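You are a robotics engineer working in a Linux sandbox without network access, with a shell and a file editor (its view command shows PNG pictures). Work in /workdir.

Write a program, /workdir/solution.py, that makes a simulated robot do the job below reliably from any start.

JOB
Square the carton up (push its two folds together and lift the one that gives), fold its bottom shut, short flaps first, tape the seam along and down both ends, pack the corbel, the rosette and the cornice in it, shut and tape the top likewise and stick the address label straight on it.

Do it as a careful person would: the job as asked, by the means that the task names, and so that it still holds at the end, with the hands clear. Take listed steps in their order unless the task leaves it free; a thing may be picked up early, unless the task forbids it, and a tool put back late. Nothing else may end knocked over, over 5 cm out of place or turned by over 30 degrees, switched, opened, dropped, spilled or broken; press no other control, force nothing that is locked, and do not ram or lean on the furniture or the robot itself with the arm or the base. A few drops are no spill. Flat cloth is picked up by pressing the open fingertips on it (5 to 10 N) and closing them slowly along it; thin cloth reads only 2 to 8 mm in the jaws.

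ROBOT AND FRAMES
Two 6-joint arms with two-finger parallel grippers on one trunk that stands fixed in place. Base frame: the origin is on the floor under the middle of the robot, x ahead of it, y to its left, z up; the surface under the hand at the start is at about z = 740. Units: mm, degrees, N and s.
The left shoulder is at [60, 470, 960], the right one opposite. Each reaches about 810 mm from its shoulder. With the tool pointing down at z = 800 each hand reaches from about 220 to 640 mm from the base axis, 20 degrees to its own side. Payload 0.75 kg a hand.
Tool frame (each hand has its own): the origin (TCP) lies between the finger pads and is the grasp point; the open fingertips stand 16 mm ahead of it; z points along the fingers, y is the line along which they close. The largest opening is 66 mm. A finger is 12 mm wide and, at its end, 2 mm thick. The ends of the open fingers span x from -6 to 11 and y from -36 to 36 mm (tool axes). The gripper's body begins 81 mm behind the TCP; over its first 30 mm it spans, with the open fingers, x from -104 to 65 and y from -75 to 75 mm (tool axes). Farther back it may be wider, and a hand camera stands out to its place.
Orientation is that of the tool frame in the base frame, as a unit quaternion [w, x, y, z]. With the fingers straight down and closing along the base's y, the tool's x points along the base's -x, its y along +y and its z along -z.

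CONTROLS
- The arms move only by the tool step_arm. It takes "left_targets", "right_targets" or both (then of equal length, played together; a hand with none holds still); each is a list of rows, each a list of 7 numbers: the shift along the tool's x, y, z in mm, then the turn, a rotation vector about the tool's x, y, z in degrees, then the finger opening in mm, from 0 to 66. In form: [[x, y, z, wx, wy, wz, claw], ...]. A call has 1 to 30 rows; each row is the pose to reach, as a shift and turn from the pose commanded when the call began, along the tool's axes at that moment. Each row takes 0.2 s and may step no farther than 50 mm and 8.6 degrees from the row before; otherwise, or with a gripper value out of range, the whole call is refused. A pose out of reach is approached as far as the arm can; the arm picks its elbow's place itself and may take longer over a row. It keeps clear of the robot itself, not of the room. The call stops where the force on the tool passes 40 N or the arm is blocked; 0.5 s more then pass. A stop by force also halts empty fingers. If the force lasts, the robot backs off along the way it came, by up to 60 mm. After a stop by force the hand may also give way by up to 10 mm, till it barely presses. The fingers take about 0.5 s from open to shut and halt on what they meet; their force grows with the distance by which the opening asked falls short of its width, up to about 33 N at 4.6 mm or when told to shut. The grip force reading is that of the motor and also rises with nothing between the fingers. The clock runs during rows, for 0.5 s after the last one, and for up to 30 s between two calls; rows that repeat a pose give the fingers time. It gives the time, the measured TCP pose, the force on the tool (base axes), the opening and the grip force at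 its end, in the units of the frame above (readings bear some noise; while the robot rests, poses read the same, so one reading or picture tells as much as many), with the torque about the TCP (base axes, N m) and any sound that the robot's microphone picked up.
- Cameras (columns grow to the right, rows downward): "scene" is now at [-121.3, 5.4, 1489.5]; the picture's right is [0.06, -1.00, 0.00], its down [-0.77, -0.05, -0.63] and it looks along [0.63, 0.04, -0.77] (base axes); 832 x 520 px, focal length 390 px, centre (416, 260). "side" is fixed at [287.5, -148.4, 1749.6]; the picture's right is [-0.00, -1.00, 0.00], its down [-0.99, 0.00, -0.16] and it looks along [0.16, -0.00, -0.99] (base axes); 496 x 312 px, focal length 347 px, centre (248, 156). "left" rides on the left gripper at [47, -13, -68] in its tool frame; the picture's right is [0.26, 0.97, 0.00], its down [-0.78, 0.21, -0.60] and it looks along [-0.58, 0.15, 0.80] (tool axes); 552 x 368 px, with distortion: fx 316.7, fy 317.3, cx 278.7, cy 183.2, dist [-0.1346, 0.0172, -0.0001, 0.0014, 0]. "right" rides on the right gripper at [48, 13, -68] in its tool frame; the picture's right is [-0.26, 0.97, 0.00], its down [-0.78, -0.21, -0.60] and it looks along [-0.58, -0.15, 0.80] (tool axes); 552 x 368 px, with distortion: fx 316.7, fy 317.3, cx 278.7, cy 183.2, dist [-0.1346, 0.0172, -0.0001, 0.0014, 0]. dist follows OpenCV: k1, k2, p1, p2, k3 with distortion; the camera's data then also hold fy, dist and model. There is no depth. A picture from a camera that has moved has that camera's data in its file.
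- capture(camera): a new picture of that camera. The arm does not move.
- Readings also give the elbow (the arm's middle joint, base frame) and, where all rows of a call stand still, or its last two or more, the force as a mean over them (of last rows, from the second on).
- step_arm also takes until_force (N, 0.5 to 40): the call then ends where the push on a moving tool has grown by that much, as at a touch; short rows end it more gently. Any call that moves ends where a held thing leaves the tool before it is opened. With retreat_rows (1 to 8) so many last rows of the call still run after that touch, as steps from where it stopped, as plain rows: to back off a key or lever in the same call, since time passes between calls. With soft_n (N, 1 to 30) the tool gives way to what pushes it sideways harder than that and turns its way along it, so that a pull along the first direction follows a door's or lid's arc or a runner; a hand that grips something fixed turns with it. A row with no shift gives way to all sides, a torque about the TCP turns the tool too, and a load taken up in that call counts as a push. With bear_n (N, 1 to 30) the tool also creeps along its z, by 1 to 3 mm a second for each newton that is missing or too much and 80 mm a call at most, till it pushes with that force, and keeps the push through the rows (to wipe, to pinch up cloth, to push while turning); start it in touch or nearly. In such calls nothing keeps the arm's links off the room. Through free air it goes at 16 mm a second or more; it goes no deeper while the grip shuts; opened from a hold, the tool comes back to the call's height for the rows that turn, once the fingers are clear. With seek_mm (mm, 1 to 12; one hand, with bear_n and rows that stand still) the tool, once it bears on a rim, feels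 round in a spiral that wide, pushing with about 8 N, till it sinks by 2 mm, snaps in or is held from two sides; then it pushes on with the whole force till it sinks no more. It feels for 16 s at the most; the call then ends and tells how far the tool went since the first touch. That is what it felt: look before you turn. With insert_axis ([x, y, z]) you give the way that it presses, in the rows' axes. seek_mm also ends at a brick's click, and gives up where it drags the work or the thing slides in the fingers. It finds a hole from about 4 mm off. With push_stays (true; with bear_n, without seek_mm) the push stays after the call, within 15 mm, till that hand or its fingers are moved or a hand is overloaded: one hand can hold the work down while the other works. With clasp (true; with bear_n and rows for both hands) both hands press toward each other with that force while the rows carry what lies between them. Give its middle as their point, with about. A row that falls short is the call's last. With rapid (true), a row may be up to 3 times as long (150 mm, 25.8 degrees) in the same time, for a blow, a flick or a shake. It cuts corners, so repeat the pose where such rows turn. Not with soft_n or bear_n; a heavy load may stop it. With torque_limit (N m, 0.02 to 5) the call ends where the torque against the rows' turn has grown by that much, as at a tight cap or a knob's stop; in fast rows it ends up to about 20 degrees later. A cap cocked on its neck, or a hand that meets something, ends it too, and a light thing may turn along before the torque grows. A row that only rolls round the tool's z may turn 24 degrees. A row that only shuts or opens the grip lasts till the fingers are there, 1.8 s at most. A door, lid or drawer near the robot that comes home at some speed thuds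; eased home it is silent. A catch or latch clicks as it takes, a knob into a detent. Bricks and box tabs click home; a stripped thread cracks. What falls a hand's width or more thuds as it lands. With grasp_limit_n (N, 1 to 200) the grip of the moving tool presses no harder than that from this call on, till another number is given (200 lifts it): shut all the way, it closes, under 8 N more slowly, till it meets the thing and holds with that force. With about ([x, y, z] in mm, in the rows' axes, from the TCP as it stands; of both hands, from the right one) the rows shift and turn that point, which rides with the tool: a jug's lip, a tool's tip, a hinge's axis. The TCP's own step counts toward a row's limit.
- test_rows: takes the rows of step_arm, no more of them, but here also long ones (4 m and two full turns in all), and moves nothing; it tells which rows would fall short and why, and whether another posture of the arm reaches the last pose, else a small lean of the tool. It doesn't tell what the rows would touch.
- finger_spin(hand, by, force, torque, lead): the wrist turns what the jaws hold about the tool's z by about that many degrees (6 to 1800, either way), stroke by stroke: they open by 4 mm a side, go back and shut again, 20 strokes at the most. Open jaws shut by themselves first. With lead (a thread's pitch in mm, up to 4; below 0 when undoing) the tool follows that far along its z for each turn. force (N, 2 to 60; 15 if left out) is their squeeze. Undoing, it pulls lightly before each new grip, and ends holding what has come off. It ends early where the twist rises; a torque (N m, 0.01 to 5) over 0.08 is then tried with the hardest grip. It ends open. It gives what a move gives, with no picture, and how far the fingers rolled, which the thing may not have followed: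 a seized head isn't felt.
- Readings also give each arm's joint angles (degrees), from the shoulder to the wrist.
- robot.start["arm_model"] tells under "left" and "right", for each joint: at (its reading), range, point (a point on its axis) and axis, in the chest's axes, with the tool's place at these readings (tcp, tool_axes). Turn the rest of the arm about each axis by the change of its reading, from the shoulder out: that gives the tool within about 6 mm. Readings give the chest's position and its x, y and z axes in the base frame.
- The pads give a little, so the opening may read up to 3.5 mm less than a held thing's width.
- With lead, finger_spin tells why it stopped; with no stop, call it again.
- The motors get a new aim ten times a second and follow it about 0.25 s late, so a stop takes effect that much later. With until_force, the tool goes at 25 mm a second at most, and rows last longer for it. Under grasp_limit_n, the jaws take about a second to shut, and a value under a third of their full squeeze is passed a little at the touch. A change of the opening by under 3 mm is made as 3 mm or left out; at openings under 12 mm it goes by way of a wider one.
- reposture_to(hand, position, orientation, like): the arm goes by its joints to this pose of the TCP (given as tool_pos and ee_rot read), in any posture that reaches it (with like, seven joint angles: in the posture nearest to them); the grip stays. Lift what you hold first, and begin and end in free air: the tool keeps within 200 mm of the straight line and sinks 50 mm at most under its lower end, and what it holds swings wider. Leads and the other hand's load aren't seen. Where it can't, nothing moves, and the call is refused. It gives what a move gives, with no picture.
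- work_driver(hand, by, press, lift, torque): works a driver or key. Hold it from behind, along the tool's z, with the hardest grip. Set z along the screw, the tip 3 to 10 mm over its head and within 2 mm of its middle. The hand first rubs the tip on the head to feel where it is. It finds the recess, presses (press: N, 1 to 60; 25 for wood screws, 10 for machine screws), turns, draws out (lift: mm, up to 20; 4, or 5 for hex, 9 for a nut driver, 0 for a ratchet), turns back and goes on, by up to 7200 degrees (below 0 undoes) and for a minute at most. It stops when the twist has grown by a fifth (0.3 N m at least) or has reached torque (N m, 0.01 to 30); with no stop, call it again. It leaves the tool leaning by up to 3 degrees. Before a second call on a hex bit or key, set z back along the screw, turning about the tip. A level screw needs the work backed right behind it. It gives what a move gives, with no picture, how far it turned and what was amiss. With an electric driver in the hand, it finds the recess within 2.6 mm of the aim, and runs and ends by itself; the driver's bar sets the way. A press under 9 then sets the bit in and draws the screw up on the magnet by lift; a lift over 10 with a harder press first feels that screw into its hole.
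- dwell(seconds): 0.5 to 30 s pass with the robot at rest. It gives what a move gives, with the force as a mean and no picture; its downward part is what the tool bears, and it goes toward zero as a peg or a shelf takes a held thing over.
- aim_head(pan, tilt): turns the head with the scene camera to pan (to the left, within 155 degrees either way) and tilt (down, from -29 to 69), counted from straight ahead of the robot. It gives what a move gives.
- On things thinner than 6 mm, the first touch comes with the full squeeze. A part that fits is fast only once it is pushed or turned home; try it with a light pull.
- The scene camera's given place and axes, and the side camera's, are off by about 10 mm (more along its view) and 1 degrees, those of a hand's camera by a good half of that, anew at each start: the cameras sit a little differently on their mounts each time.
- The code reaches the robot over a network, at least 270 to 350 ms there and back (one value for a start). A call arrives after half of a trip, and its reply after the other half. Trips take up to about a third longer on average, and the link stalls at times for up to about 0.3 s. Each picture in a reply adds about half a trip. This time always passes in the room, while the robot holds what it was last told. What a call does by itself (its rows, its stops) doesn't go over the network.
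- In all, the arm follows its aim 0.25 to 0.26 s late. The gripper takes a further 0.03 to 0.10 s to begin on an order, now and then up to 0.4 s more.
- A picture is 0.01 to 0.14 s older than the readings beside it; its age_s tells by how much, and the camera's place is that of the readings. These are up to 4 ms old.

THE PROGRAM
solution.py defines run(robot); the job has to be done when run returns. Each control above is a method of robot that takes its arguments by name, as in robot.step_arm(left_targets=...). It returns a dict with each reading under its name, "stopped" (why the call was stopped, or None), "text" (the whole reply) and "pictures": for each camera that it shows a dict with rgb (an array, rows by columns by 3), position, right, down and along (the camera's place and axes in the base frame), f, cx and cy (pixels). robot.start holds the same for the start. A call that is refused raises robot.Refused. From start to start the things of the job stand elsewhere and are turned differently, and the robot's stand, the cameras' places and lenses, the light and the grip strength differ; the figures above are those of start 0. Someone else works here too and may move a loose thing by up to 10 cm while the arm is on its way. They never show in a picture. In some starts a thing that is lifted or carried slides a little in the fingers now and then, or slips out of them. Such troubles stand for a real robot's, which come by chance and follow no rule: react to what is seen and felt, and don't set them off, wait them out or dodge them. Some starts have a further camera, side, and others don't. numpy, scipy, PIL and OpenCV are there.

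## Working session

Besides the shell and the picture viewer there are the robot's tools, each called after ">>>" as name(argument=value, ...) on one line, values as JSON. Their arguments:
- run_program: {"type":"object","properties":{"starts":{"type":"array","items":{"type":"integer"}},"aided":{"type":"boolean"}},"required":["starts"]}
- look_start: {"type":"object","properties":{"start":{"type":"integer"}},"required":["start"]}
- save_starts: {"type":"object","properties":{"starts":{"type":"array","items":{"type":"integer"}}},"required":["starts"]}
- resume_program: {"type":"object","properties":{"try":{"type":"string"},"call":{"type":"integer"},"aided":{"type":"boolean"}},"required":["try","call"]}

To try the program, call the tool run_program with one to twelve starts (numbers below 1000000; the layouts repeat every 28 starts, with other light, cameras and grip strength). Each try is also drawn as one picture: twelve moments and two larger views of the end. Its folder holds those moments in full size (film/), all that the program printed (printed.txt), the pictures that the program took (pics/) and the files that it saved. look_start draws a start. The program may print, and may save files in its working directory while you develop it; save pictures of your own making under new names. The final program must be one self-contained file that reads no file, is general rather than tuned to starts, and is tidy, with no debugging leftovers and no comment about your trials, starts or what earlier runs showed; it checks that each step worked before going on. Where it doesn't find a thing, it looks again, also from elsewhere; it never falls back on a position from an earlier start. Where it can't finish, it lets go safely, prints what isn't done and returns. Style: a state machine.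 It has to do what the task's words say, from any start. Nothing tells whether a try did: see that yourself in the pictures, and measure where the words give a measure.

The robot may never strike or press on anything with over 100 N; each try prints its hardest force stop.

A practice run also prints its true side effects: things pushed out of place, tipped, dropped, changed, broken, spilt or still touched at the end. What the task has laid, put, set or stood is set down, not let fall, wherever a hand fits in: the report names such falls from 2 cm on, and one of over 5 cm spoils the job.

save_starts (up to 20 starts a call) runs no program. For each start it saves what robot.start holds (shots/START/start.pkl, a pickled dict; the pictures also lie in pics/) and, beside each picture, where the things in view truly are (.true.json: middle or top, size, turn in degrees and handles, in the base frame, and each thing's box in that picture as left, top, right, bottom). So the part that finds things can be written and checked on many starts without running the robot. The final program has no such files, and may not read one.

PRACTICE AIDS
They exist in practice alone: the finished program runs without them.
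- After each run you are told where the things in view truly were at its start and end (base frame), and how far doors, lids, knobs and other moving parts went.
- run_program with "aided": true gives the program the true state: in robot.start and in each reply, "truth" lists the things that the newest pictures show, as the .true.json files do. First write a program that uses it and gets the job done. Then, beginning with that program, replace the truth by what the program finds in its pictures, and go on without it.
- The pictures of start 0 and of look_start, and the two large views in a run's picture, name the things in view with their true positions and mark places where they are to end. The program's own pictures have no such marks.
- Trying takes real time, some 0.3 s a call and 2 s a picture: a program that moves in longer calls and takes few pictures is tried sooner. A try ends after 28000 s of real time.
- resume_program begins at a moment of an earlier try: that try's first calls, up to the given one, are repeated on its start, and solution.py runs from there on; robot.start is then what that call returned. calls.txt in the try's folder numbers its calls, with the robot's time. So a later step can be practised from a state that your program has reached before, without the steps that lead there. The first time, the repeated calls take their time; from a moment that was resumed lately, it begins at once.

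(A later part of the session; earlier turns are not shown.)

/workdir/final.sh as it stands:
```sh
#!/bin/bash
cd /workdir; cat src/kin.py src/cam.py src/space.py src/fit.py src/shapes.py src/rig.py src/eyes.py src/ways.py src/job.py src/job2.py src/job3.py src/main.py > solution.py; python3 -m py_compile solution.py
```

View /workdir/runs/088_start43/film.png

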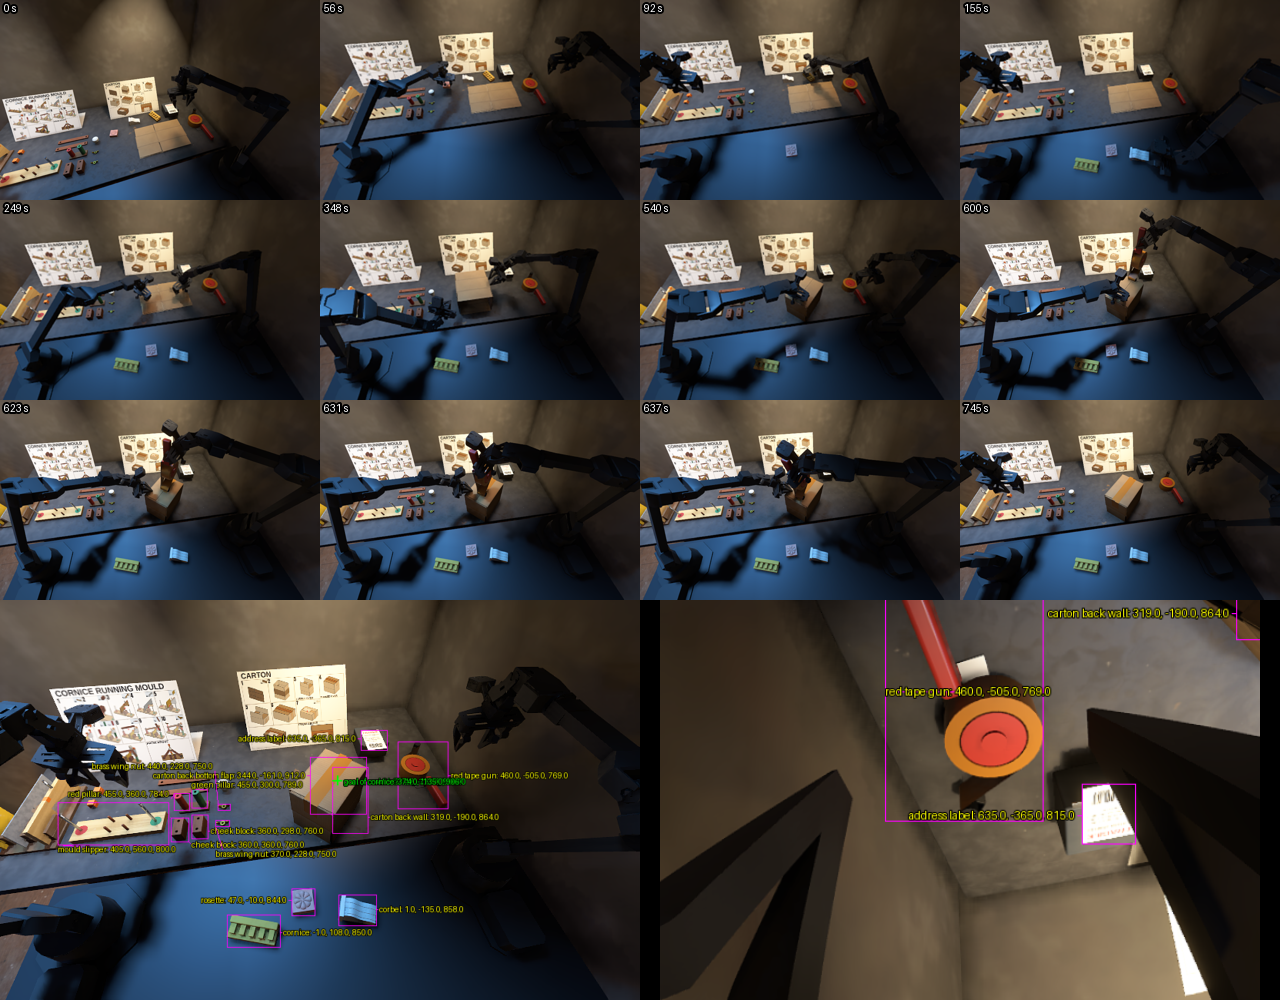

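```bash
cd /workdir; rm -rf src_090; cp -r src src_090; cat src/job3.py
```

```text
    # Packing

    def to_bench(self):
        self.rest("left")
        if self.astray(self.bench()):
            self.hold_at(self.bench())
            self.let_go("right", self.rim().tip(5, -76.5, 110), 50)
            self.see_carton()
        return "pack"

    def pack(self):
        """Takes the next piece and sets it down in the carton, the hand leaning so that it fits between the flaps."""
        rig, right = self.rig, self.right
        if len(self.packed) == len(ITEMS):
            return "fold_top"
        name = list(ITEMS)[len(self.packed)]
        shift, lean, s, z, tilt = PACKING[name]
        grasp = self.choose_grasp(name, self.eyes.places[name], ["right"], (shift,), (lean,), lambda grasp: not grasp.tilt)
        if grasp is None:
            self.fetch(name, self.parking_grasp(name, self.eyes.places[name]))
            self.rest("left")
        if grasp is None or not self.take(name, grasp):
            return "pack"

        def stowing(height, short=0):
            return self.rim().tip(s - short, 46, z + height, 90, 26, 0, -tilt)
        self.ways.transit("right", stowing(190, 14), within=4)
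        self.see_carton()
        rig.go(right=stowing(110, 14), speed=100, within=3)
        rig.go(right=stowing(55, 14), speed=80, within=4)
        rig.move(right=stowing(14, 14), speed=60)
        if right.opening < EMPTY:
            raise Trouble(f"the {name} slipped out")
        rig.move(right=stowing(10), speed=40)
        rig.touch("right", stowing(4), -1.5 * EZ, 9)
        self.unload(right)
        self.packed.append(name)
        self.let_go("right", [stowing(40, 6), stowing(180, 14)], WIDTH[name] + 11)
        return "pack"

    # Shutting the top

    def hold_far_end(self):
        """Folds the far short flap in with the inner right finger, which then holds it while it pinches the wall.

        The pinch is shallow, lest the finger wedge itself between the flap's edge and the wall.
        """
        rig, left, right = self.rig, self.left, self.right

        def folding(angle, radius, off):
            inward, z = swing(angle, radius, off)
            return self.rim().tip(111 - inward, -76.5, z)
        self.let_go("right", [self.rim().tip(5, -76.5, 95), folding(0, 95, 25)], 50)
        rig.go(right=folding(0, 52, 22), speed=80, within=3)
        for angles in ((0, 15, 30), (45, 60), (75, 90, 97)):
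            c, s = cs(min(angles[-1], 90))
            left.push, right.push = self.rim().vector(4 * c, 0, 0), 4 * self.rim().vector(-c, 0, -s)
            rig.move(left.want, [folding(angle, 52 - angle / 12, 4) for angle in angles], speed=60)
        right.push = np.zeros(3)
        rig.move(right=self.rim().tip(64, -76.5, -4), speed=60)
        rig.settle("right", within=1)
        rig.fingers("right", 0)
        right.push = self.rim().vector(0, 2, -3)
        rig.move(right=right.want)

    def fold_top(self):
        self.hold_at(self.bench())
        retreat = self.crease(0, 1)
        self.hold_far_end()
        self.let_go("left", retreat)
        self.see_carton((95, 98, 0, 0), (5, 3))
        return self.fold_long_flaps(-35)

    # Labelling

    def label_pinch(self, place, slope, back=0.0, up=0.0):
        """The tool's pose with the label's near end between the fingertips, which slope down along it."""
        askew, roll = self.label_grasp
        return place @ placed(0, 0, 0, 90) @ tip((-43 - back, 0, up), turn(EY, slope) @ aim(askew, 90, roll))

    def label_place(self):
        return self.rim().T @ placed(0, -32, 3, -90)

    def take_label(self):
        """Pinches the end of the label that stands out of the feeder and peels it off."""
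        rig, right, eyes = self.rig, self.right, self.eyes
        solids = self.ways.obstacles(None, "label")

        def worth(choice):
            slope, *self.label_grasp = choice
            poses = [self.label_pinch(eyes.places["label"], slope, *way) for way in ((0, 0), (25, 8), (50, 15), (65, 115))]
            easy = sum(at_ease(right, T) for T in poses + [self.label_pinch(self.label_place(), 26)])
            return 30 * easy + min(self.ways.room("right", poses, 40, solids).min(), 22) - 0.3 * slope - 0.2 * abs(choice[1])
        slope, *self.label_grasp = max(itertools.product((20, 28, 36), (0, -8, -16, 12), (-90, 90)), key=worth)
        if not self.sight("right", "label", lambda place: self.label_pinch(place, slope, 50, 55)):
            return "take_label"
        rig.go(right=self.label_pinch(eyes.places["label"], slope, 32, 20), speed=80)
        eyes.look("right", "label")
        place = self.feeder = eyes.places["label"]
        rig.go(right=self.label_pinch(place, slope, 20, 9), speed=60, grips={"right": 36})
        rig.go(right=self.label_pinch(place, slope, 0, 3), speed=50)
        rig.fingers("right", 0)
        self.carried = "label"
        rig.move(right=[self.label_pinch(place, slope, back, up) for back, up in ((8, 18), (50, 80), (65, 115))], speed=50)
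        right.cargo = vec(0, 0, 16) + 100 * (right.want[:3, 2] - 0.2 * EZ) @ right.want[:3, :3] + [38 * EX, -38 * EX]
        return "stick_label"

    def stick_label(self):
        """Lays the label down from its far end, and draws the fingers out from its near end."""
        rig, right = self.rig, self.right

        def laying(angle, up=0.0):
            c, s = cs(angle)
            return self.label_pinch(self.label_place(), 26, 100 * c - 100, 100 * s + up)
        self.see_carton()
        self.ways.transit("right", laying(38, 25), within=2)
        self.unload(right)
        self.eyes.glance("scene")
        if self.eyes.label_shows() and self.eyes.spot("label", 0.7, False):
            raise Trouble("the label is still on its feeder")
        rig.move(right=[laying(angle) for angle in (38, 30, 22, 14, 7, 4)], speed=40)
        rig.fingers("right", 14)
        for s, z in ((10, 0), (20, 0), (30, 60)):
            rig.move(right=shifted(right.want, self.rim().vector(-s, 0, z)), speed=50)
        self.rest()
        return self.look_for_label()

    def look_for_label(self):
        """Names the state that goes on from where the label is: in the hand, on the carton or on its feeder."""
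        eyes = self.eyes
        if self.carried:
            return "stick_label"
        self.see_carton(doubt=(6, 3))
        for state, place, doubt in (("dab_label", self.label_place(), lying(8, 5, 1.5)), ("take_label", self.feeder, lying(5, 3)),
                                    ("dab_label", self.label_place(), lying(22, 12, 1.5))):
            eyes.expect("label", place, doubt)
            if eyes.spot("label", 0.6) and eyes.label_shows():
                return state
        raise Trouble("cannot find the label")

    def dab_label(self):
        """Presses the label on, row by row, and looks whether it lies straight."""
        rig, right, eyes = self.rig, self.right, self.eyes
        label = Frame(eyes.places["label"] @ placed(0, 0, 0, 90))
        self.ways.transit("right", label.tip(45, 0, 30, 0, 10), grip=44, within=3)
        for s in (45, 22, 0, -22, -45):
            rig.go(right=label.tip(s, 0, 14, 0, 10), within=3)
            rig.press("right", label.tip(s, 0, 1, 0, 10), 8)
            right.push = np.zeros(3)
            rig.move(right=label.tip(s, 0, 16, 0, 10), speed=80)
        self.rest()
        eyes.loosen("label", lying(3, 2))
        if "label" not in eyes.look("scene", "carton", "label") or not eyes.label_shows():
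            raise Trouble("the label has not stayed on the carton")
        if abs(wrap(heading_of(eyes.places["label"]) - self.rim().heading, 90)) > 5:
            self.doubts.append("the label is not straight")
        return "done"

    # Recovering

    def withdraw(self, arm):
        """Takes a hand back or up, whichever leaves it more room."""
        solids, ends = self.ways.obstacles(arm.hand), []
        for T in (lifted(arm, arm.want @ pose(-70 * EZ), 20), lifted(arm, arm.want @ pose(-25 * EZ), 70), lifted(arm, arm.want, 50)):
            path = dense([arm.want, T], 12)
            if arm.follow(path, arm.q_want)[0] > 0:
                ends.append((np.minimum(self.ways.room(arm.hand, path, arm.opening, solids), 25).mean(), T))
        if ends:
            self.rig.move(**{arm.hand: max(ends, key=lambda end: end[0])[1]}, speed=70, may_stop=True)

    def back_off(self):
        """Lets go of the carton, puts a piece or the tape gun away and takes both hands clear."""
        rig = self.rig
        holder = self.carried and rig.arms[self.grasp.hand if self.carried in ITEMS else "right"]
        if holder and self.carried != "label" and holder.opening < EMPTY:
            if self.failed == "pack" and (np.abs(self.rim().local(tip_of(holder.at))[:2]) < (100, 70)).all():
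                self.packed.append(self.carried)
                self.doubts.append(f"the {self.carried} slipped from the fingers over the carton")
            self.unload(holder)
            holder = None
        for arm in rig.arms.values():
            arm.push, arm.point = np.zeros(3), np.zeros(3)
            arm.rest_here(arm.told)
            if arm is not holder:
                arm.load = 0.0
                rig.fingers(arm.hand, max(arm.grip, 50), grasp_limit_n=200)
        for arm in rig.arms.values():
            if gap(arm.at, REST[arm.hand])[0] > 40:
                self.withdraw(arm)
        self.rest(*[hand for hand, arm in rig.arms.items() if arm is not holder])
        if self.carried == "gun":
            self.put_gun_back()
        elif self.carried in ITEMS:
            self.park(self.carried, self.grasp)
        if not self.carried:
            self.rest()

    def size_up(self):
        """Looks what has become of the carton, and names the state that goes on from there."""
        eyes, opening = self.eyes, self.failed in ("lay_out", "square_up", "reopen", "wedge", "stand_up")
        last = eyes.places.get("carton", self.bench())
        eyes.glance("scene")
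        if opening and eyes.search("carton", TABLE):
            return "lay_out"
        folds, angles = (((40, 0, 0, 0),), (82, 68, 56, 46, 37, 28, 19)) if opening else (FOLDS[self.folded], ())
        standing = placed(*last[:2, 3], MIDDLE[self.turned], heading_of(self.stand() if opening else last))
        k = eyes.recognise("carton", [(standing, self.box(upper)) for upper in folds]
                           + [(placed(last[0, 3], last[1, 3] - 60, TABLE, 0) @ opened(angle),
                               carton((40 if angle > 75 else 0, 0, 0, 0), UPRIGHT, 90 - angle)) for angle in angles])
        if k is None:
            raise Trouble("cannot make out the carton")
        if k >= len(folds):
            self.ajar = angles[k - len(folds)]
            return "stand_up" if self.ajar > 75 else "reopen"
        self.folded = np.count_nonzero(folds[k][2:])
        if self.folded == 2:
            return "refold"
        if self.folded == 1:
            return "fold_long"
        if self.upright:
            return "fold_top" if len(self.packed) == len(ITEMS) else "to_bench"
        return "crease_first"

    def recover(self):
        """Backs off, finds what has been lost and sees where to take the work up again."""
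        self.back_off()
        if self.failed == "survey":
            return "survey"
        lost = [name for name in ("gun", *ITEMS) if name not in self.eyes.places and name not in self.packed]
        if lost:
            self.find(*lost)
        if self.failed == "turn_over":
            return self.which_way_up()
        if self.failed in ("take_label", "stick_label", "dab_label"):
            return self.look_for_label()
        return "clear_table" if self.failed == "clear_table" else self.size_up()

    def give_up(self):
        print(f"Not done: the work stopped at the step '{self.failed.replace('_', ' ')}'; that and the later steps are left.")
        self.back_off()
        return "done"
```

```bash
cd /workdir; cat src/job.py
```

```text
HEIGHT = {"carton": TABLE, "gun": TABLE + 29, "cornice": TABLE, "rosette": TABLE, "corbel": TABLE, "label": TABLE + 75}
SLOT = {"corbel": (0, -130), "rosette": (55, 0), "cornice": (0, 115)}
WIDTH = {"corbel": 42.0, "rosette": 52.0, "cornice": 44.0}
EMPTY = 15.0
SHIFTS = {"corbel": (0, -14, 14, -26), "rosette": (0, -8, -14), "cornice": (0, -18, 18, -34)}
# For packing each piece: the grasp's shift and lean, the fingertips' place along the carton and under its rim, their tilt.
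PACKING = {"corbel": (24, 14, 52, -60, 14), "rosette": (21, 12, -6, -70, 0), "cornice": (37, 26, -1, -63, 0)}
# The height of the carton's middle, by how far it has been turned over from standing on its top flaps.
MIDDLE = {0: TABLE + 124, 90: TABLE + 78, 180: TABLE + 51, 270: TABLE + 78}
# The angles that the flaps of an end may have, by how many of its long flaps have been folded.
FOLDS = ((UPRIGHT, (90, 0, 0, 0), (0, 90, 0, 0), (90, 90, 0, 0)), ((90, 90, 48, 0),),
         ((90, 90, 48, 0), (90, 90, 48, 48), SHUT))
LYING = pose(np.zeros(3), np.c_[-EY, EZ, -EX])
CAMERA_STAND = pose(vec(30, 0, -85))
GUN_DROOP, GUN_HEEL = 42, vec(13, 0, -29)
GUN_GRASP, GUN_HOLD = pose(vec(-192, 32, 1)), pose(vec(-195, 32, -3), from_rotvec(vec(1, -47, -3)) @ aim(180))


class Grasp:
    """A way to take a piece by its long sides: from which end, how far along it, and how askew, leant and tilted."""

    def __init__(self, hand, end, shift, askew, lean, tilt):
        self.hand, self.end, self.shift, self.askew, self.lean, self.tilt = hand, end, shift, askew, lean, tilt
        self.height = 6.0 + 32 * abs(cs(tilt)[1]) + 0.04 * lean
        self.cost = abs(askew) / 2.5 + abs(lean - 12) / 7 + abs(tilt) / 1.2 + abs(shift) / 9

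    def on(self, place):
        s, n = self.shift * vec(*cs(self.end))
        return Frame(place).tip(s, n, self.height, self.end + self.askew, self.lean, 0, self.tilt)

    def holding(self, foot, heading):
        """The tool's pose with the piece standing level at foot, the fingers leaning toward heading."""
        return Frame(placed(*foot, heading)).tip(self.shift, 0, self.height, 0, self.lean)


def opened(angle):
    """The pose, on the flat carton's place, of the lying carton whose short walls have risen by an angle."""
    c, s = cs(angle)
    return pose(vec(0, 75 - 76.5 * c, 76.5 * s)) @ LYING


def over_deck(arm, T):
    """A pose raised as far as the robot keeps its fingers from its own deck."""
    q = arm.joints(T)
    return T if q is None or T[0, 3] > 190 else raised(T, max(0.0, DECK + 8 - tip_of(forward(arm.hand, q)[0])[2]))


class Job:
    """The state machine: each state does a step, checks it and names the next state."""

    def __init__(self, robot):
        self.rig = Rig(robot)
        self.eyes = Eyes(self.rig)
        self.ways = Ways(self.rig, self.eyes)
        self.left, self.right = self.rig.left, self.rig.right
        self.state, self.failed, self.visits, self.failures = "survey", None, Counter(), Counter()
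        self.turned, self.folded, self.flaps_bent, self.gun_shelved = 0, 0, False, True
        self.packed, self.doubts = [], []
        self.ajar = self.carried = self.grasp = self.gun_home = self.gun_hold = self.feeder = self.label_grasp = None

    @property
    def upright(self):
        return self.turned == 180

    def step(self):
        """Runs one state. One that fails leads to recovery, and one that keeps failing to giving up."""
        state = self.state
        self.visits[state] += 1
        try:
            if self.visits[state] > 15:
                raise Trouble("there is no headway")
            self.state = getattr(self, state)()
        except Exception as trouble:
            self.report(trouble)
            self.failures[state] += 1
            self.failed = self.failed if state in ("recover", "give_up") else state
            self.state = "done" if state == "give_up" else "recover" if self.failures[state] < 4 else "give_up"

    def report(self, trouble):
        print(f"{self.state.replace('_', ' ')}: {trouble}")

    # Looking

    def rest(self, *hands):
        for hand in hands or SIDE:
            if gap(self.rig.arms[hand].want, REST[hand])[0] > 30:
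                self.ways.transit(hand, REST[hand], grip=66, within=8)

    def view_from(self, hand, point, back=190.0, height=950.0):
        """Holds a hand's camera where it overlooks a point."""
        heading = bearing(hand, point)
        radius = np.clip(np.hypot(*(point - shoulder(hand))[:2]) - back, 230, 470)
        self.ways.transit(hand, tip((*(shoulder(hand)[:2] + radius * vec(*cs(heading))), height), aim(heading, 14)), grip=66, within=8)

    def vantages(self):
        """Takes one picture of the table after another, from ever other places."""
        self.rest()
        for pan, tilt in ((-8, 53), (-25, 48), (10, 48), (0, 69)):
            self.rig.robot.aim_head(pan=pan, tilt=tilt)
            yield self.eyes.glance("scene")
        for hand, point, back in (("right", (560, -450), 260), ("right", (480, -150), 260), ("left", (520, 0), 260),
                                  ("left", (300, 0), 260), ("right", (90, -60), 80), ("left", (90, 60), 80)):
            self.view_from(hand, vec(*point, TABLE), back, 1000)
            yield self.eyes.glance(hand)
            self.rest()

    def find(self, *names):
        missing = list(names)
        for name in names:
            self.eyes.forget(name)
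        for _ in self.vantages():
            missing = [name for name in missing if not (self.eyes.search(name, HEIGHT[name], 720 if name in ITEMS else 800)
                                                        or name in ITEMS and self.eyes.search(name, DECK, 190))]
            if not missing:
                break
        self.rig.robot.aim_head(pan=-8, tilt=53)
        if missing:
            raise Trouble("cannot find the " + ", the ".join(missing))

    def survey(self):
        for hand in SIDE:
            if not self.eyes.calibrate(hand, Camera(self.rig.robot.start["pictures"][hand])):
                self.rest(hand)
                self.eyes.calibrate(hand, self.rig.look(hand))
        self.find(*SOUGHT)
        for hand in SIDE:
            self.view_from(hand, self.eyes.places["carton"][:3, 3])
            if "carton" not in self.eyes.look(hand, *SOUGHT):
                raise Trouble("the carton is not where it was seen")
            self.rest(hand)
        self.eyes.look("scene", *SOUGHT)
        self.gun_home, self.feeder = Frame(self.eyes.places["gun"]).T, self.eyes.places["label"]
        self.ways.edge = Chart(self.eyes.view, TABLE, [ROBOT_DECK]).near_edge()
        self.ways.back = max([self.ways.edge + 465] + [self.eyes.places[name][0, 3] + 70 for name in ITEMS])
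        return "clear_table"

    # Handling the pieces

    def choose_grasp(self, name, place, hands, shifts, leans, usable):
        grasps = [Grasp(*g) for g in itertools.product(hands, range(0, 360, 90 if name == "rosette" else 180), shifts,
                                                       (0, -7, 7, -14, 14), leans, (0, -6, 6))]
        table, *others = self.ways.obstacles(None, name)
        near, close = [[s for s in others if clearance(place[None, None, :3, 3], [s]) < d] for d in (280, 80)]
        strained = None
        for grasp in sorted(grasps, key=lambda g: g.cost):
            hand, T = grasp.hand, grasp.on(place)
            arm, poses = self.rig.arms[hand], [T, T @ CAMERA_STAND, T @ pose(-40 * EZ)]
            if clearance(apply(T, OPEN_FINGERS)[None], close) > 5 and all(at_ease(arm, P, 3.5) for P in poses[:2]) \
                    and self.ways.room(hand, [T], 66, [table], False) > 12 and self.ways.room(hand, poses, 66, near).min() > 5 \
                    and usable(grasp):
                if all(at_ease(arm, P) for P in poses[:2]):
                    return grasp
                strained = strained or grasp
        return strained

    def sight(self, hand, name, stand):
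        """Brings a hand to the pose that stand gives for a thing's place, and makes sure of that place from there."""
        for _ in range(3):
            self.ways.transit(hand, stand(self.eyes.places[name]), grip=66, within=4)
            if not self.eyes.look(hand, name):
                break
            if gap(self.rig.arms[hand].at, stand(self.eyes.places[name]))[0] < 25:
                return True
        self.find(name)
        return False

    def take(self, name, grasp):
        """Picks a piece up; False if it turns out to be elsewhere."""
        rig, hand, arm = self.rig, grasp.hand, self.rig.arms[grasp.hand]
        if not self.sight(hand, name, lambda place: grasp.on(place) @ CAMERA_STAND):
            return False
        rig.go(**{hand: grasp.on(self.eyes.places[name]) @ pose(vec(5, 0, -48))}, speed=100, within=3)
        self.eyes.look(hand, name)
        T = over_deck(arm, grasp.on(self.eyes.places[name]))
        rig.go(**{hand: T @ pose(-30 * EZ)}, speed=80, within=1)
        stop = rig.move(**{hand: T}, speed=60, hold=1, may_stop=True) or (inv(arm.at) @ T)[2, 3] > 7
        if not stop:
            rig.settle(hand, within=3, rounds=2)
        if stop or not WIDTH[name] - 11 < rig.fingers(hand, 0) < WIDTH[name] + 8:
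            rig.fingers(hand, 66)
            rig.move(**{hand: arm.want @ pose(-60 * EZ)}, speed=80)
            self.eyes.loosen(name, lying(8, 10))
            raise Trouble(f"the grip missed the {name}")
        hold = inv(grasp.holding(np.zeros(3), grasp.end))
        arm.cargo, arm.load = apply(hold, np.vstack([s.corners for s in ITEMS[name].solids])), 1.0
        self.carried, self.grasp = name, grasp
        self.eyes.forget(name)
        rig.go(**{hand: lifted(arm, arm.want, 45)}, speed=100, within=9)
        return True

    def put(self, hand, T):
        """Sets what a hand holds down at T, coming from above."""
        arm = self.rig.arms[hand]
        self.rig.go(**{hand: raised(T, 14)}, speed=90)
        self.rig.move(**{hand: over_deck(arm, T)}, speed=40, hold=1, may_stop=True)
        self.unload(arm)
        self.rig.fingers(hand, 66)

    def unload(self, arm):
        self.carried, arm.cargo, arm.load = None, np.zeros((0, 3)), 0.0

    def parking(self, name, grasp):
        """The heading at which a hand can stand a piece in its slot on the deck; None if there is none."""
        hand = grasp.hand
        solids = [s for other, T in self.eyes.places.items() if other in ITEMS and other != name and T[2, 3] > DECK - 20
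                  for s in [block((-55, 55), (-26, 26), (0, 40)).moved(T)]]
        for askew in (0, 18, -18, 34, -34, 50, -50, 66, -66):
            T = grasp.holding(vec(*SLOT[name], DECK), askew - 90 * SIDE[hand])
            poses = [T, T @ CAMERA_STAND, raised(T @ CAMERA_STAND, 100)]
            if all(at_ease(self.rig.arms[hand], P) for P in poses) and self.ways.room(hand, poses, 66, solids).min() > 10:
                return askew - 90 * SIDE[hand]
        return None

    def park(self, name, grasp):
        hand, foot = grasp.hand, vec(*SLOT[name], DECK)
        self.eyes.relax(hand)
        heading = self.parking(name, grasp) or -120 * SIDE[hand]
        T = grasp.holding(foot, heading)
        self.ways.transit(hand, lifted(self.rig.arms[hand], T, 55), within=9)
        if self.rig.arms[hand].opening < EMPTY:
            raise Trouble(f"the {name} slipped out")
        self.put(hand, T)
        self.eyes.expect(name, placed(*foot, heading - grasp.end), lying(6, 4 + 0.6 * abs(grasp.askew)))
        self.rig.go(**{hand: [T @ pose(-50 * EZ), T @ CAMERA_STAND]}, speed=120, within=9)
        self.eyes.look(hand, name)

    def parking_grasp(self, name, place):
        return self.choose_grasp(name, place, SIDE, SHIFTS[name], (2, 8, 14, 20, 26, 32, 38, 42, 46, 50),
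                                 lambda grasp: self.parking(name, grasp))

    def pusher(self, name, place, direction, length):
        """A hand, and its pose beside a piece, from which the fingertips can push it that far in a direction."""
        way, solids = vec(*cs(direction), 0), self.ways.obstacles(None)
        for aside, lean, askew, hand in itertools.product((0, -13, 13), (26, 36, 44, 50), (0, 45, -45, 90, -90), SIDE):
            line = place[:3, 3] + aside * np.cross(EZ, way) + 12 * EZ - 100 * way
            start = placed(*(line + (nearest(ITEMS[name].at(place), line, way[None])[0] - 13) * way), direction)
            arm, T = self.rig.arms[hand], Frame(start).tip(0, 0, 2, askew, lean, 0, -askew / 4.5)
            poses = [T, raised(T, 55), shifted(T, (length + 13) * way)]
            if all(at_ease(arm, P, 3) for P in poses) and self.ways.room(hand, poses[:2], 0, solids).min() > 0:
                return hand, inv(place) @ T
        return None

    def shove(self, name):
        """Pushes a piece that no grasp fits along the table to where one does."""
        rig, place, solids = self.rig, self.eyes.places[name], self.ways.obstacles(None, name)
        corners, choices = np.vstack([s.corners for s in ITEMS[name].at(place)]) + 4 * EZ, []
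        for direction, length in itertools.product(range(70, 291, 20), (30, 60)):
            way = length * vec(*cs(direction), 0)
            room = clearance(np.array([corners + way * u for u in (0.5, 1)]), solids[1:]).min()
            pusher = room > 0 and corners[:, 0].mean() + way[0] > self.ways.edge + 45 and self.pusher(name, place, direction, length)
            if pusher:
                grasp = self.parking_grasp(name, shifted(place, way))
                choices.append((0.3 * min(room, 15) - (grasp.cost if grasp else 30 + 0.1 * way[0]), way, *pusher))
        if not choices:
            raise Trouble(f"the {name} is out of reach")
        _, way, hand, stand = max(choices, key=lambda choice: choice[0])
        if not self.sight(hand, name, lambda place: raised(place @ stand, 55)):
            return
        place = self.eyes.places[name]
        rig.go(**{hand: raised(place @ stand, 50)}, grips={hand: 0}, hold=2)
        rig.go(**{hand: place @ stand}, speed=60)
        end = shifted(place @ stand, way + 13 * unit(way))
        rig.move(**{hand: end}, speed=50, hold=1)
        rig.go(**{hand: [shifted(end, -12 * unit(way)), lifted(rig.arms[hand], end, 70)]}, speed=80, within=9)
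        self.eyes.expect(name, shifted(place, 0.85 * way), lying(14, 18))
        self.rest()
        if not self.eyes.look("scene", name):
            self.find(name)

    def fetch(self, name, grasp):
        """Brings a piece to its slot on the deck or, without a grasp for it, nearer to where there is one."""
        if grasp is None:
            self.rest()
            self.shove(name)
        else:
            self.rest(self.rig.other(grasp.hand).hand)
            if self.take(name, grasp):
                self.park(name, grasp)

    def clear_table(self):
        """Stands the pieces on the robot's deck, out of the carton's way."""
        waiting = [name for name in ITEMS if self.eyes.places[name][2, 3] < DECK - 20]
        if not waiting:
            return "lay_out"
        grasps = {name: self.parking_grasp(name, self.eyes.places[name]) for name in waiting}
        name = min(waiting, key=lambda name: grasps[name].cost if grasps[name] else 99)
        self.fetch(name, grasps[name])
        return "clear_table"

    # Squaring the carton up

    def lane(self):
        """How far to the left the carton has to be for the right hand to fit between it and the tape gun."""
        return np.clip(max(s.corners[:, 1].max() for s in GUN.at(self.eyes.places["gun"])) + 318, -125, -85)

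    def lay_out(self):
        """Slides the flat carton, under the fingertips of both hands, to where there is room round it."""
        rig, eyes = self.rig, self.eyes
        self.rest()
        if "carton" not in eyes.look("scene", "carton", "gun", "label"):
            self.find("carton")
        feeder, y = FEEDER.moved(eyes.places["label"]).corners, self.lane()
        x_right = min(440, feeder[:, 0].min() - 142) if feeder[:, 1].max() > y - 195 else 440
        x_left, start = max(x_right, 432), eyes.places["carton"]
        goal = placed(max((x_left + x_right) / 2, self.ways.edge + 90), y, TABLE, math.degrees((x_right - x_left) / 360))
        if gap(start, goal)[0] < 18 and gap(start, goal)[1] < 6:
            return "square_up"
        middle = placed(min(start[0, 3], goal[0, 3]), y, TABLE, heading_of(goal))
        places = [start] + dense([start, middle, goal], 12, 2)
        spots = {"left": vec(0, 140, 9), "right": vec(0, -110, 10.5)}
        paths = {hand: [easiest(rig.arms[hand], apply(T, spots[hand])) for T in places] for hand in SIDE}
        for hand in SIDE:
            self.ways.transit(hand, paths[hand][0] @ pose(-20 * EZ), grip=30)
        rig.drag(paths, 8)
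        rig.move(raised(self.left.want, 60), raised(self.right.want, 60))
        eyes.expect("carton", goal, lying(15, 5))
        return "lay_out"

    @staticmethod
    def backing(place, n, z):
        """The left fingertips beside the flat carton's left fold."""
        return Frame(place).tip(0, 183 + n, z, -90, 38, -90)

    def square_up(self):
        """Pushes the two folds together, lifts the right one till it gives, and carries it up over its wall."""
        rig, left, right = self.rig, self.left, self.right
        stands = {"left": self.backing, "right": lambda place, n, z: Frame(place).tip(0, -183.5 - n, 3 + z, 90, 40)}
        places = {}
        for hand, stand in stands.items():
            if not self.sight(hand, "carton", lambda place: stand(place, 35, 60)):
                return "lay_out"
            places[hand] = self.eyes.places["carton"]
        rig.go(*[stands[hand](places[hand], 10, 14) for hand in SIDE], grips={"left": 0, "right": 50}, speed=80)
        for hand in SIDE:
            rig.touch(hand, stands[hand](places[hand], 10, 3), (0, 0, -2), 15)
        across = Frame(places["left"]).vector(0, 1, 0)
        left.push, right.push = -4 * across - 3 * EZ, 4 * across
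        rig.move(shifted(left.want, -4 * across), shifted(right.want, 16 * across + 0.5 * EZ), speed=25, hold=2)
        anchor, fold, held = left.want, tip_of(right.at), right.want[:3, :3]
        span = np.linalg.norm(fold - tip_of(left.at))
        for angle, force in ((0, 6), (4, 6), (8, 6), (12, 7), (12, 10), (12, 13), (13, 16), (14, 19), (15, 22)):
            c, s = cs(angle)
            right.push = force * (c * across - s * EZ)
            left.push = -right.push - 3 * EZ
            rig.move(anchor, tip(fold + 2 * across + span * ((1 - c) * across + s * EZ) - 2 * EZ, held), speed=40, hold=2,
                     may_stop=True)
            if np.linalg.norm(tip_of(right.at) - tip_of(left.at)) < span - 9:
                break
        else:
            raise Trouble("the fold does not give")
        hinge = fold + 150 * across - 4 * EZ
        for angle in (45, 60, 75, 87):
            c, s = cs(angle)
            right.push = 5 * unit((210 + 150 * c) * across - 150 * s * EZ)
            left.push = -right.push * (1, 1, 0) - 2 * EZ
            rig.move(anchor, tip(hinge + 150 * (s * EZ - c * across), held), speed=40)
        return self.hold_open(Frame(places["left"]), anchor)

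    def reopen(self):
        """Takes the raised fold of a carton that has sunk back between the open right fingers, and pushes it up again."""
        rig, left, right = self.rig, self.left, self.right

        def flat():
            return Frame(self.eyes.places["carton"] @ inv(opened(self.ajar)))

        def fork(angle, back):
            (c, s), (k, m) = cs(angle), cs(angle / 2)
            depth = 15 * k / m - back
            return flat().tip(0, depth * k - 30 - 154 * c, 3 + 153 * s - depth * m, 90, 90 - max(angle / 2, 22), 90)
        self.ways.transit("left", self.backing(flat().T, 35, 60), grip=66, within=4)
        self.eyes.align("left", "carton")
        self.ways.transit("right", fork(self.ajar, 85), grip=66, within=4)
        self.eyes.align("right", "carton")
        rig.go(self.backing(flat().T, 10, 14), fork(self.ajar, 20), grips={"left": 0, "right": 50}, speed=80)
        rig.touch("left", self.backing(flat().T, 10, 3), (0, 0, -2), 15)
        across = flat().vector(0, 1, 0)
        anchor, left.push = shifted(left.want, -6 * across), -3 * across - 3 * EZ
        rig.move(anchor, fork(self.ajar, 10), grips={"right": 30}, speed=25, hold=2)
        for angle in np.linspace(self.ajar, 87, 5):
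            c, s = cs(angle)
            right.push = 6 * unit((210 + 150 * c) * across - 150 * s * EZ)
            left.push = -right.push * (1, 1, 0) - 2 * EZ
            rig.move(anchor, fork(angle, 0), speed=40)
        return self.hold_open(flat(), anchor)

    def hold_open(self, flat, anchor):
        """Has the right hand alone hold the carton open, by bearing down on its upright wall."""
        left, right, across = self.left, self.right, flat.vector(0, 1, 0)
        right.push, left.push = 3 * across - 12 * EZ, np.zeros(3)
        self.rig.move(anchor, right.want, hold=2)
        place = placed(*(tip_of(left.at) - 183 * across)[:2], TABLE, flat.heading)
        self.rig.move(left=[shifted(anchor, 25 * across + 25 * EZ), shifted(anchor, 50 * across + 110 * EZ)], speed=70)
        self.eyes.expect("carton", place @ opened(90), lying(4, 2), carton(UPRIGHT, UPRIGHT, 1))
        if not self.eyes.look("scene", "carton"):
            raise Trouble("the carton has not opened")
        return "wedge"

    def wedge(self):
        """Folds the first short bottom flap part way in, so that the carton cannot fall flat again."""
        rig, place = self.rig, self.eyes.places["carton"]

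        def finger(angle, off):
            d, z = swing(angle, 55, off)
            return tip(apply(place, (d - 106.5, 10, 44 + z)), aim(angle / 7 - 25, 72))
        fold = [finger(angle, 3) for angle in range(0, 91, 15)]
        self.ways.transit("left", raised(finger(0, 45), 50), grip=0)
        rig.go(finger(0, 25))
        self.eyes.glance("left")
        rig.move(fold, speed=60, hold=1)
        rig.move(fold[-2:1:-1] + [finger(20, 30), raised(finger(0, 45), 60)], speed=90)
        self.right.push = np.zeros(3)
        away = Frame(place).vector(1, 0, 0)
        rig.move(right=[shifted(self.right.want, 40 * away + 20 * EZ), shifted(self.right.want, 90 * away + 90 * EZ)], speed=60)
        self.eyes.expect("carton", shifted(place, 8 * away), lying(6, 3), carton((40, 0, 0, 0), UPRIGHT, 7))
        self.rest("left")
        if not self.eyes.look("scene", "carton"):
            raise Trouble("the carton has not stayed open")
        return "stand_up"

    def stand(self):
        """The place where the carton stands upside down to have its short flaps creased."""
        x = max(378, self.ways.edge + 62)
        return placed(x, -85 - 1.8 * (x - 378), MIDDLE[0], -65)

    def bench(self):
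        """The place to shut and tape the carton."""
        x = max(378, self.ways.edge + 65)
        return placed(x, -125, MIDDLE[self.turned], -41 - 0.26 * (x - 378))

    def stand_up(self):
        """Pinches the wall that lies on top at its bottom flap and stands the carton on its other end."""
        rig, right = self.rig, self.right

        def pinch(place, back=0.0):
            lean = 90 - min(18.0, 0.25 * back)
            return tip(apply(place, (9, 75.5 + 0.12 * max(back - 80, 0), 36 + back)), aim(heading_of(place) + 90, lean, -90))
        self.ways.transit("right", pinch(self.eyes.places["carton"], 120), grip=66, within=4)
        self.eyes.align("right", "carton")
        place, goal = self.eyes.places["carton"], self.stand()
        rig.go(right=pinch(place, 105), speed=80)
        rig.go(right=[pinch(place, back) for back in (75, 50, 25, 0)], speed=80, grips={"right": 50})
        rig.fingers("right", 0)
        start, end = tip_of(right.want), apply(goal, (9, 75.5, 36))
        h0, h1 = heading_of(place) + 90, heading_of(goal) + 90
        path = [lifted(right, tip(start + (end - start) * u, aim(h0 + (h1 - h0) * u, 90 * np.clip(1.125 - u / 0.8, 0, 1), -90)),
                       70 * math.sin(math.pi * u) ** 0.6 + 15 * u) for u in np.linspace(0, 0.999, 21)[1:]]
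        right.load = 0.9
        rig.go(right=path, speed=100)
        rig.touch("right", tip(end + 3 * EZ, aim(h1, 0, -90)), (0, 0, -1.5))
        right.load = 0.0
        self.eyes.expect("carton", goal, lying(6, 3))
        if not self.eyes.look("scene", "carton"):
            raise Trouble("the carton does not stand")
        return "crease_first"
```

```bash
cd /workdir; for d in runs/087_start49 runs/085_start39; do ls $d | grep -v -E "eye_|ov_|mark_"; tail -5 $d/log.txt | cut -c1-200; tail -6 $d/trace.txt | cut -c1-220; tail -3 $d/calls.txt | cut -c1-300; tail -5 $d/printed.txt | cut -c1-200; done; for k in 40 45 47 48 50 51; do grep -A0 "stick_label" runs/087_start$k/trace.txt | tail -6 | head -6 | cut -c1-200; echo; done | head -50
```

```text
log.txt
pics
printed.txt
solution.py
trace.txt
== 695 t1343 take_label
  699 r label ok q0.97 n134 at(608 -372 815) h-102 tw(3 -2 -1 1 -1 0) err(-9 0 0) -1
  703 r label ok q0.97 n160 at(609 -372 814) h-102 tw(1 -1 -1 0 0 0) err(-8 0 -1) -1
== 712 t1377 stick_label
  713 s carton ok q0.74 n123 at(378 -132 792) h-40 tw(0 0 1 0 0 0) err(-8 0 2) -1? c(339 -194 790) y141.0 t90 L=88 b[90 90? 90? 90?] t[90 97? 90 90] 
714 stick_label:2288  r w(-22 -32 90) e(0 -1 -2) P(0 0 0) F(3 -4 2) o0  
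717 stick_label:2288 settled r w(-22 -32 90) e(2 -1 0) P(0 0 0) F(-4 9 -4) o0  
719 stick_label:2293  r w(-43 -32 10) e(4 0 0) P(0 0 0) F(4 -6 3) o0  
720 stick_label:2294 op13.9 r w(-43 -32 10) e(4 0 -1) P(0 0 0) F(1 -3 4) o14  
721 stick_label:2296  r w(-53 -32 10) e(4 0 -1) P(0 0 0) F(3 -7 3) o14  
722 stick_label:2296  r w(-73 -32 10) e(5 0 -1) P(0 0 0) F(4 -5 2) o14  
log.txt
pics
printed.txt
solution.py
trace.txt
== 846 t1687 take_label
  850 r label ok q0.97 n125 at(579 -361 815) h-90 tw(-1 1 0 0 0 0) err(-6 4 0) -0
  854 r label ok q0.97 n124 at(579 -361 815) h-90 tw(0 1 0 0 0 0) err(-6 4 0) -0
== 862 t1721 stick_label
  863 s carton ok q0.72 n120 at(373 -129 792) h-40 tw(-2 0 1 0 0 0) err(-7 4 2) -0? c(334 -194 790) y140.0 t90 L=87 b[90 90? 90? 90?] t[90 94? 90 90] 
864 stick_label:2226  r w(-22 -32 90) e(3 0 2) P(0 0 0) F(4 -9 2) o0  
867 stick_label:2226 settled r w(-22 -32 90) e(-1 0 -1) P(0 0 0) F(-1 5 -5) o0  
868 stick_label:2228  r w(-43 -32 10) e(5 -1 0) P(0 0 0) F(6 -7 3) o0  
869 stick_label:2229 op14.0 r w(-43 -32 10) e(4 0 -1) P(0 0 0) F(2 -4 2) o14  
870 stick_label:2231  r w(-53 -32 10) e(3 -1 -2) P(0 0 0) F(6 -9 3) o14  
871 stick_label:2231  r w(-73 -32 10) e(4 -1 0) P(0 0 0) F(6 -9 3) o14  
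631 stick_label:2293  r w(-43 -32 10) e(4 1 1) P(0 0 0) F(3 -7 3) o0  
632 stick_label:2294 op13.9 r w(-43 -32 10) e(4 1 0) P(0 0 0) F(1 -2 0) o14  
633 stick_label:2296  r w(-53 -32 10) e(5 0 1) P(0 0 0) F(6 -8 4) o14  
634 stick_label:2296  r w(-73 -32 10) e(5 1 1) P(0 0 0) F(5 -7 3) o14  
635 stick_label:2296  r w(-103 -32 70) e(4 0 0) P(0 0 0) F(0 2 -5) o14  
638 stick_label:2297 rest:1336  r w(205 -299 190) e(2 -3 0) P(0 0 0) F(5 4 4) o66  

694 stick_label:2293  r w(-43 -32 10) e(2 -2 0) P(0 0 0) F(5 -10 4) o0  
695 stick_label:2294 op13.9 r w(-43 -32 10) e(2 -1 -1) P(0 0 0) F(3 -6 3) o14  
696 stick_label:2296  r w(-53 -32 10) e(2 -2 -1) P(0 0 0) F(5 -9 1) o14  
697 stick_label:2296  r w(-73 -32 10) e(3 -1 -1) P(0 0 0) F(6 -9 2) o14  
698 stick_label:2296  r w(-103 -32 70) e(2 -2 -5) P(0 0 0) F(1 1 -4) o14  
699 stick_label:2297 rest:1336  r w(203 -306 190) e(-1 -1 2) P(0 0 0) F(5 5 3) o66  

661 stick_label:2293  r w(-43 -32 10) e(4 2 3) P(0 0 0) F(4 -11 4) o0  
662 stick_label:2294 op14.3 r w(-43 -32 10) e(4 2 2) P(0 0 0) F(2 -4 0) o14  
663 stick_label:2296  r w(-53 -32 10) e(3 2 2) P(0 0 0) F(5 -11 4) o14  
664 stick_label:2296  r w(-73 -32 10) e(4 0 1) P(0 0 0) F(6 -12 3) o14  
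665 stick_label:2296  r w(-103 -32 70) e(2 1 -2) P(0 0 0) F(0 1 -5) o14  
668 stick_label:2297 rest:1336  r w(199 -302 190) e(-1 -1 1) P(0 0 0) F(5 4 4) o66  

672 stick_label:2293  r w(-43 -32 10) e(3 0 0) P(0 0 0) F(4 -8 2) o0  
673 stick_label:2294 op14.0 r w(-43 -32 10) e(3 0 -1) P(0 0 0) F(0 -2 0) o14  
674 stick_label:2296  r w(-53 -32 10) e(2 1 0) P(0 0 0) F(5 -7 2) o14  
675 stick_label:2296  r w(-73 -32 10) e(3 0 1) P(0 0 0) F(6 -7 3) o14  
676 stick_label:2296  r w(-103 -32 70) e(3 0 -4) P(0 0 0) F(1 1 -6) o14  
679 stick_label:2297 rest:1336  r w(210 -299 188) e(1 0 1) P(0 0 0) F(4 4 4) o66  

743 stick_label:2293  r w(-43 -32 10) e(4 -1 -3) P(0 0 0) F(4 -7 1) o0  
744 stick_label:2294 op14.0 r w(-43 -32 10) e(4 -1 -4) P(0 0 0) F(1 -3 1) o14  
745 stick_label:2296  r w(-53 -32 10) e(3 -1 -3) P(0 0 0) F(5 -7 3) o14  
746 stick_label:2296  r w(-73 -32 10) e(3 -1 -3) P(0 0 0) F(5 -7 3) o14  
747 stick_label:2296  r w(-103 -32 70) e(4 -2 -3) P(0 0 0) F(0 1 -6) o14  
748 stick_label:2297 rest:1336  r w(185 -304 187) e(-1 0 -2) P(0 0 0) F(5 5 2) o66  

626 stick_label:2293  r w(-43 -32 10) e(3 -1 1) P(0 0 0) F(4 -9 3) o0  
627 stick_label:2294 op14.0 r w(-43 -32 10) e(3 0 -1) P(0 0 0) F(5 -9 2) o14  
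628 stick_label:2296  r w(-53 -32 10) e(3 0 1) P(0 0 0) F(5 -10 2) o14  
629 stick_label:2296  r w(-73 -32 10) e(3 0 0) P(0 0 0) F(6 -8 3) o14  
630 stick_label:2296  r w(-103 -32 70) e(3 -1 -2) P(0 0 0) F(0 1 -5) o14  
633 stick_label:2297 rest:1336  r w(198 -303 190) e(-1 -1 -1) P(0 0 0) F(6 4 4) o66  
tail: cannot open 'runs/087_start49/calls.txt' for reading: No such file or directory
tail: cannot open 'runs/085_start39/calls.txt' for reading: No such file or directory
```

```bash
cd /workdir; ./final.sh; python3 -m pyflakes solution.py 2>&1 | head; grep -n -i -E "truth|pickle|open\(|start [0-9]|trial|debug|TODO|#" solution.py | cut -c1-160 | head -40; head -30 solution.py; wc solution.py
```

```text
python3.13: No module named pyflakes
864:# How each thing's colour differs from the table's: mean and spread of brightness, red over green, green over blue.
869:# Each thing's shape, the headings at which its plan is tried, and the turns that the plan does not tell apart.
948:    # The ways in which an arm's joints are commonly off together, in degrees.
1255:# For packing each piece: the grasp's shift and lean, the fingertips' place along the carton and under its rim, their tilt.
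1257:# The height of the carton's middle, by how far it has been turned over from standing on its top flaps.
1259:# The angles that the flaps of an end may have, by how many of its long flaps have been folded.
1331:    # Looking
1386:    # Handling the pieces
1539:    # Squaring the carton up
1606:        return self.hold_open(Frame(places["left"]), anchor)
1608:    def reopen(self):
1633:        return self.hold_open(flat(), anchor)
1635:    def hold_open(self, flat, anchor):
1705:    # Folding an end shut
1894:    # Taping
2117:    # Turning the carton over
2194:    # Packing
2234:    # Shutting the top
2267:    # Labelling
2352:    # Recovering
import itertools
import math
from collections import Counter

import cv2
import numpy as np
from scipy.spatial.transform import Rotation

EX, EY, EZ = np.eye(3)
DOWN = np.diag([-1.0, 1.0, -1.0])
SIDE = {"left": 1.0, "right": -1.0}
UPPER, FORE, HAND = math.hypot(300.0, 60.0), 300.0, 199.7
CRANK = math.atan2(60.0, 300.0)
LIMITS = np.array([[-175, 175], [-104, 70], [2, 178], [-175, 175], [-105, 126], [-175, 175]], float)


def vec(*a):
    return np.array(a, float)


def unit(v):
    return np.asarray(v, float) / np.linalg.norm(v)


def turn(axis, degrees):
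    return from_rotvec(unit(axis) * degrees)


def rotvec(R):
    return np.degrees(Rotation.from_matrix(R).as_rotvec())
  2442  14980 122071 solution.py
```

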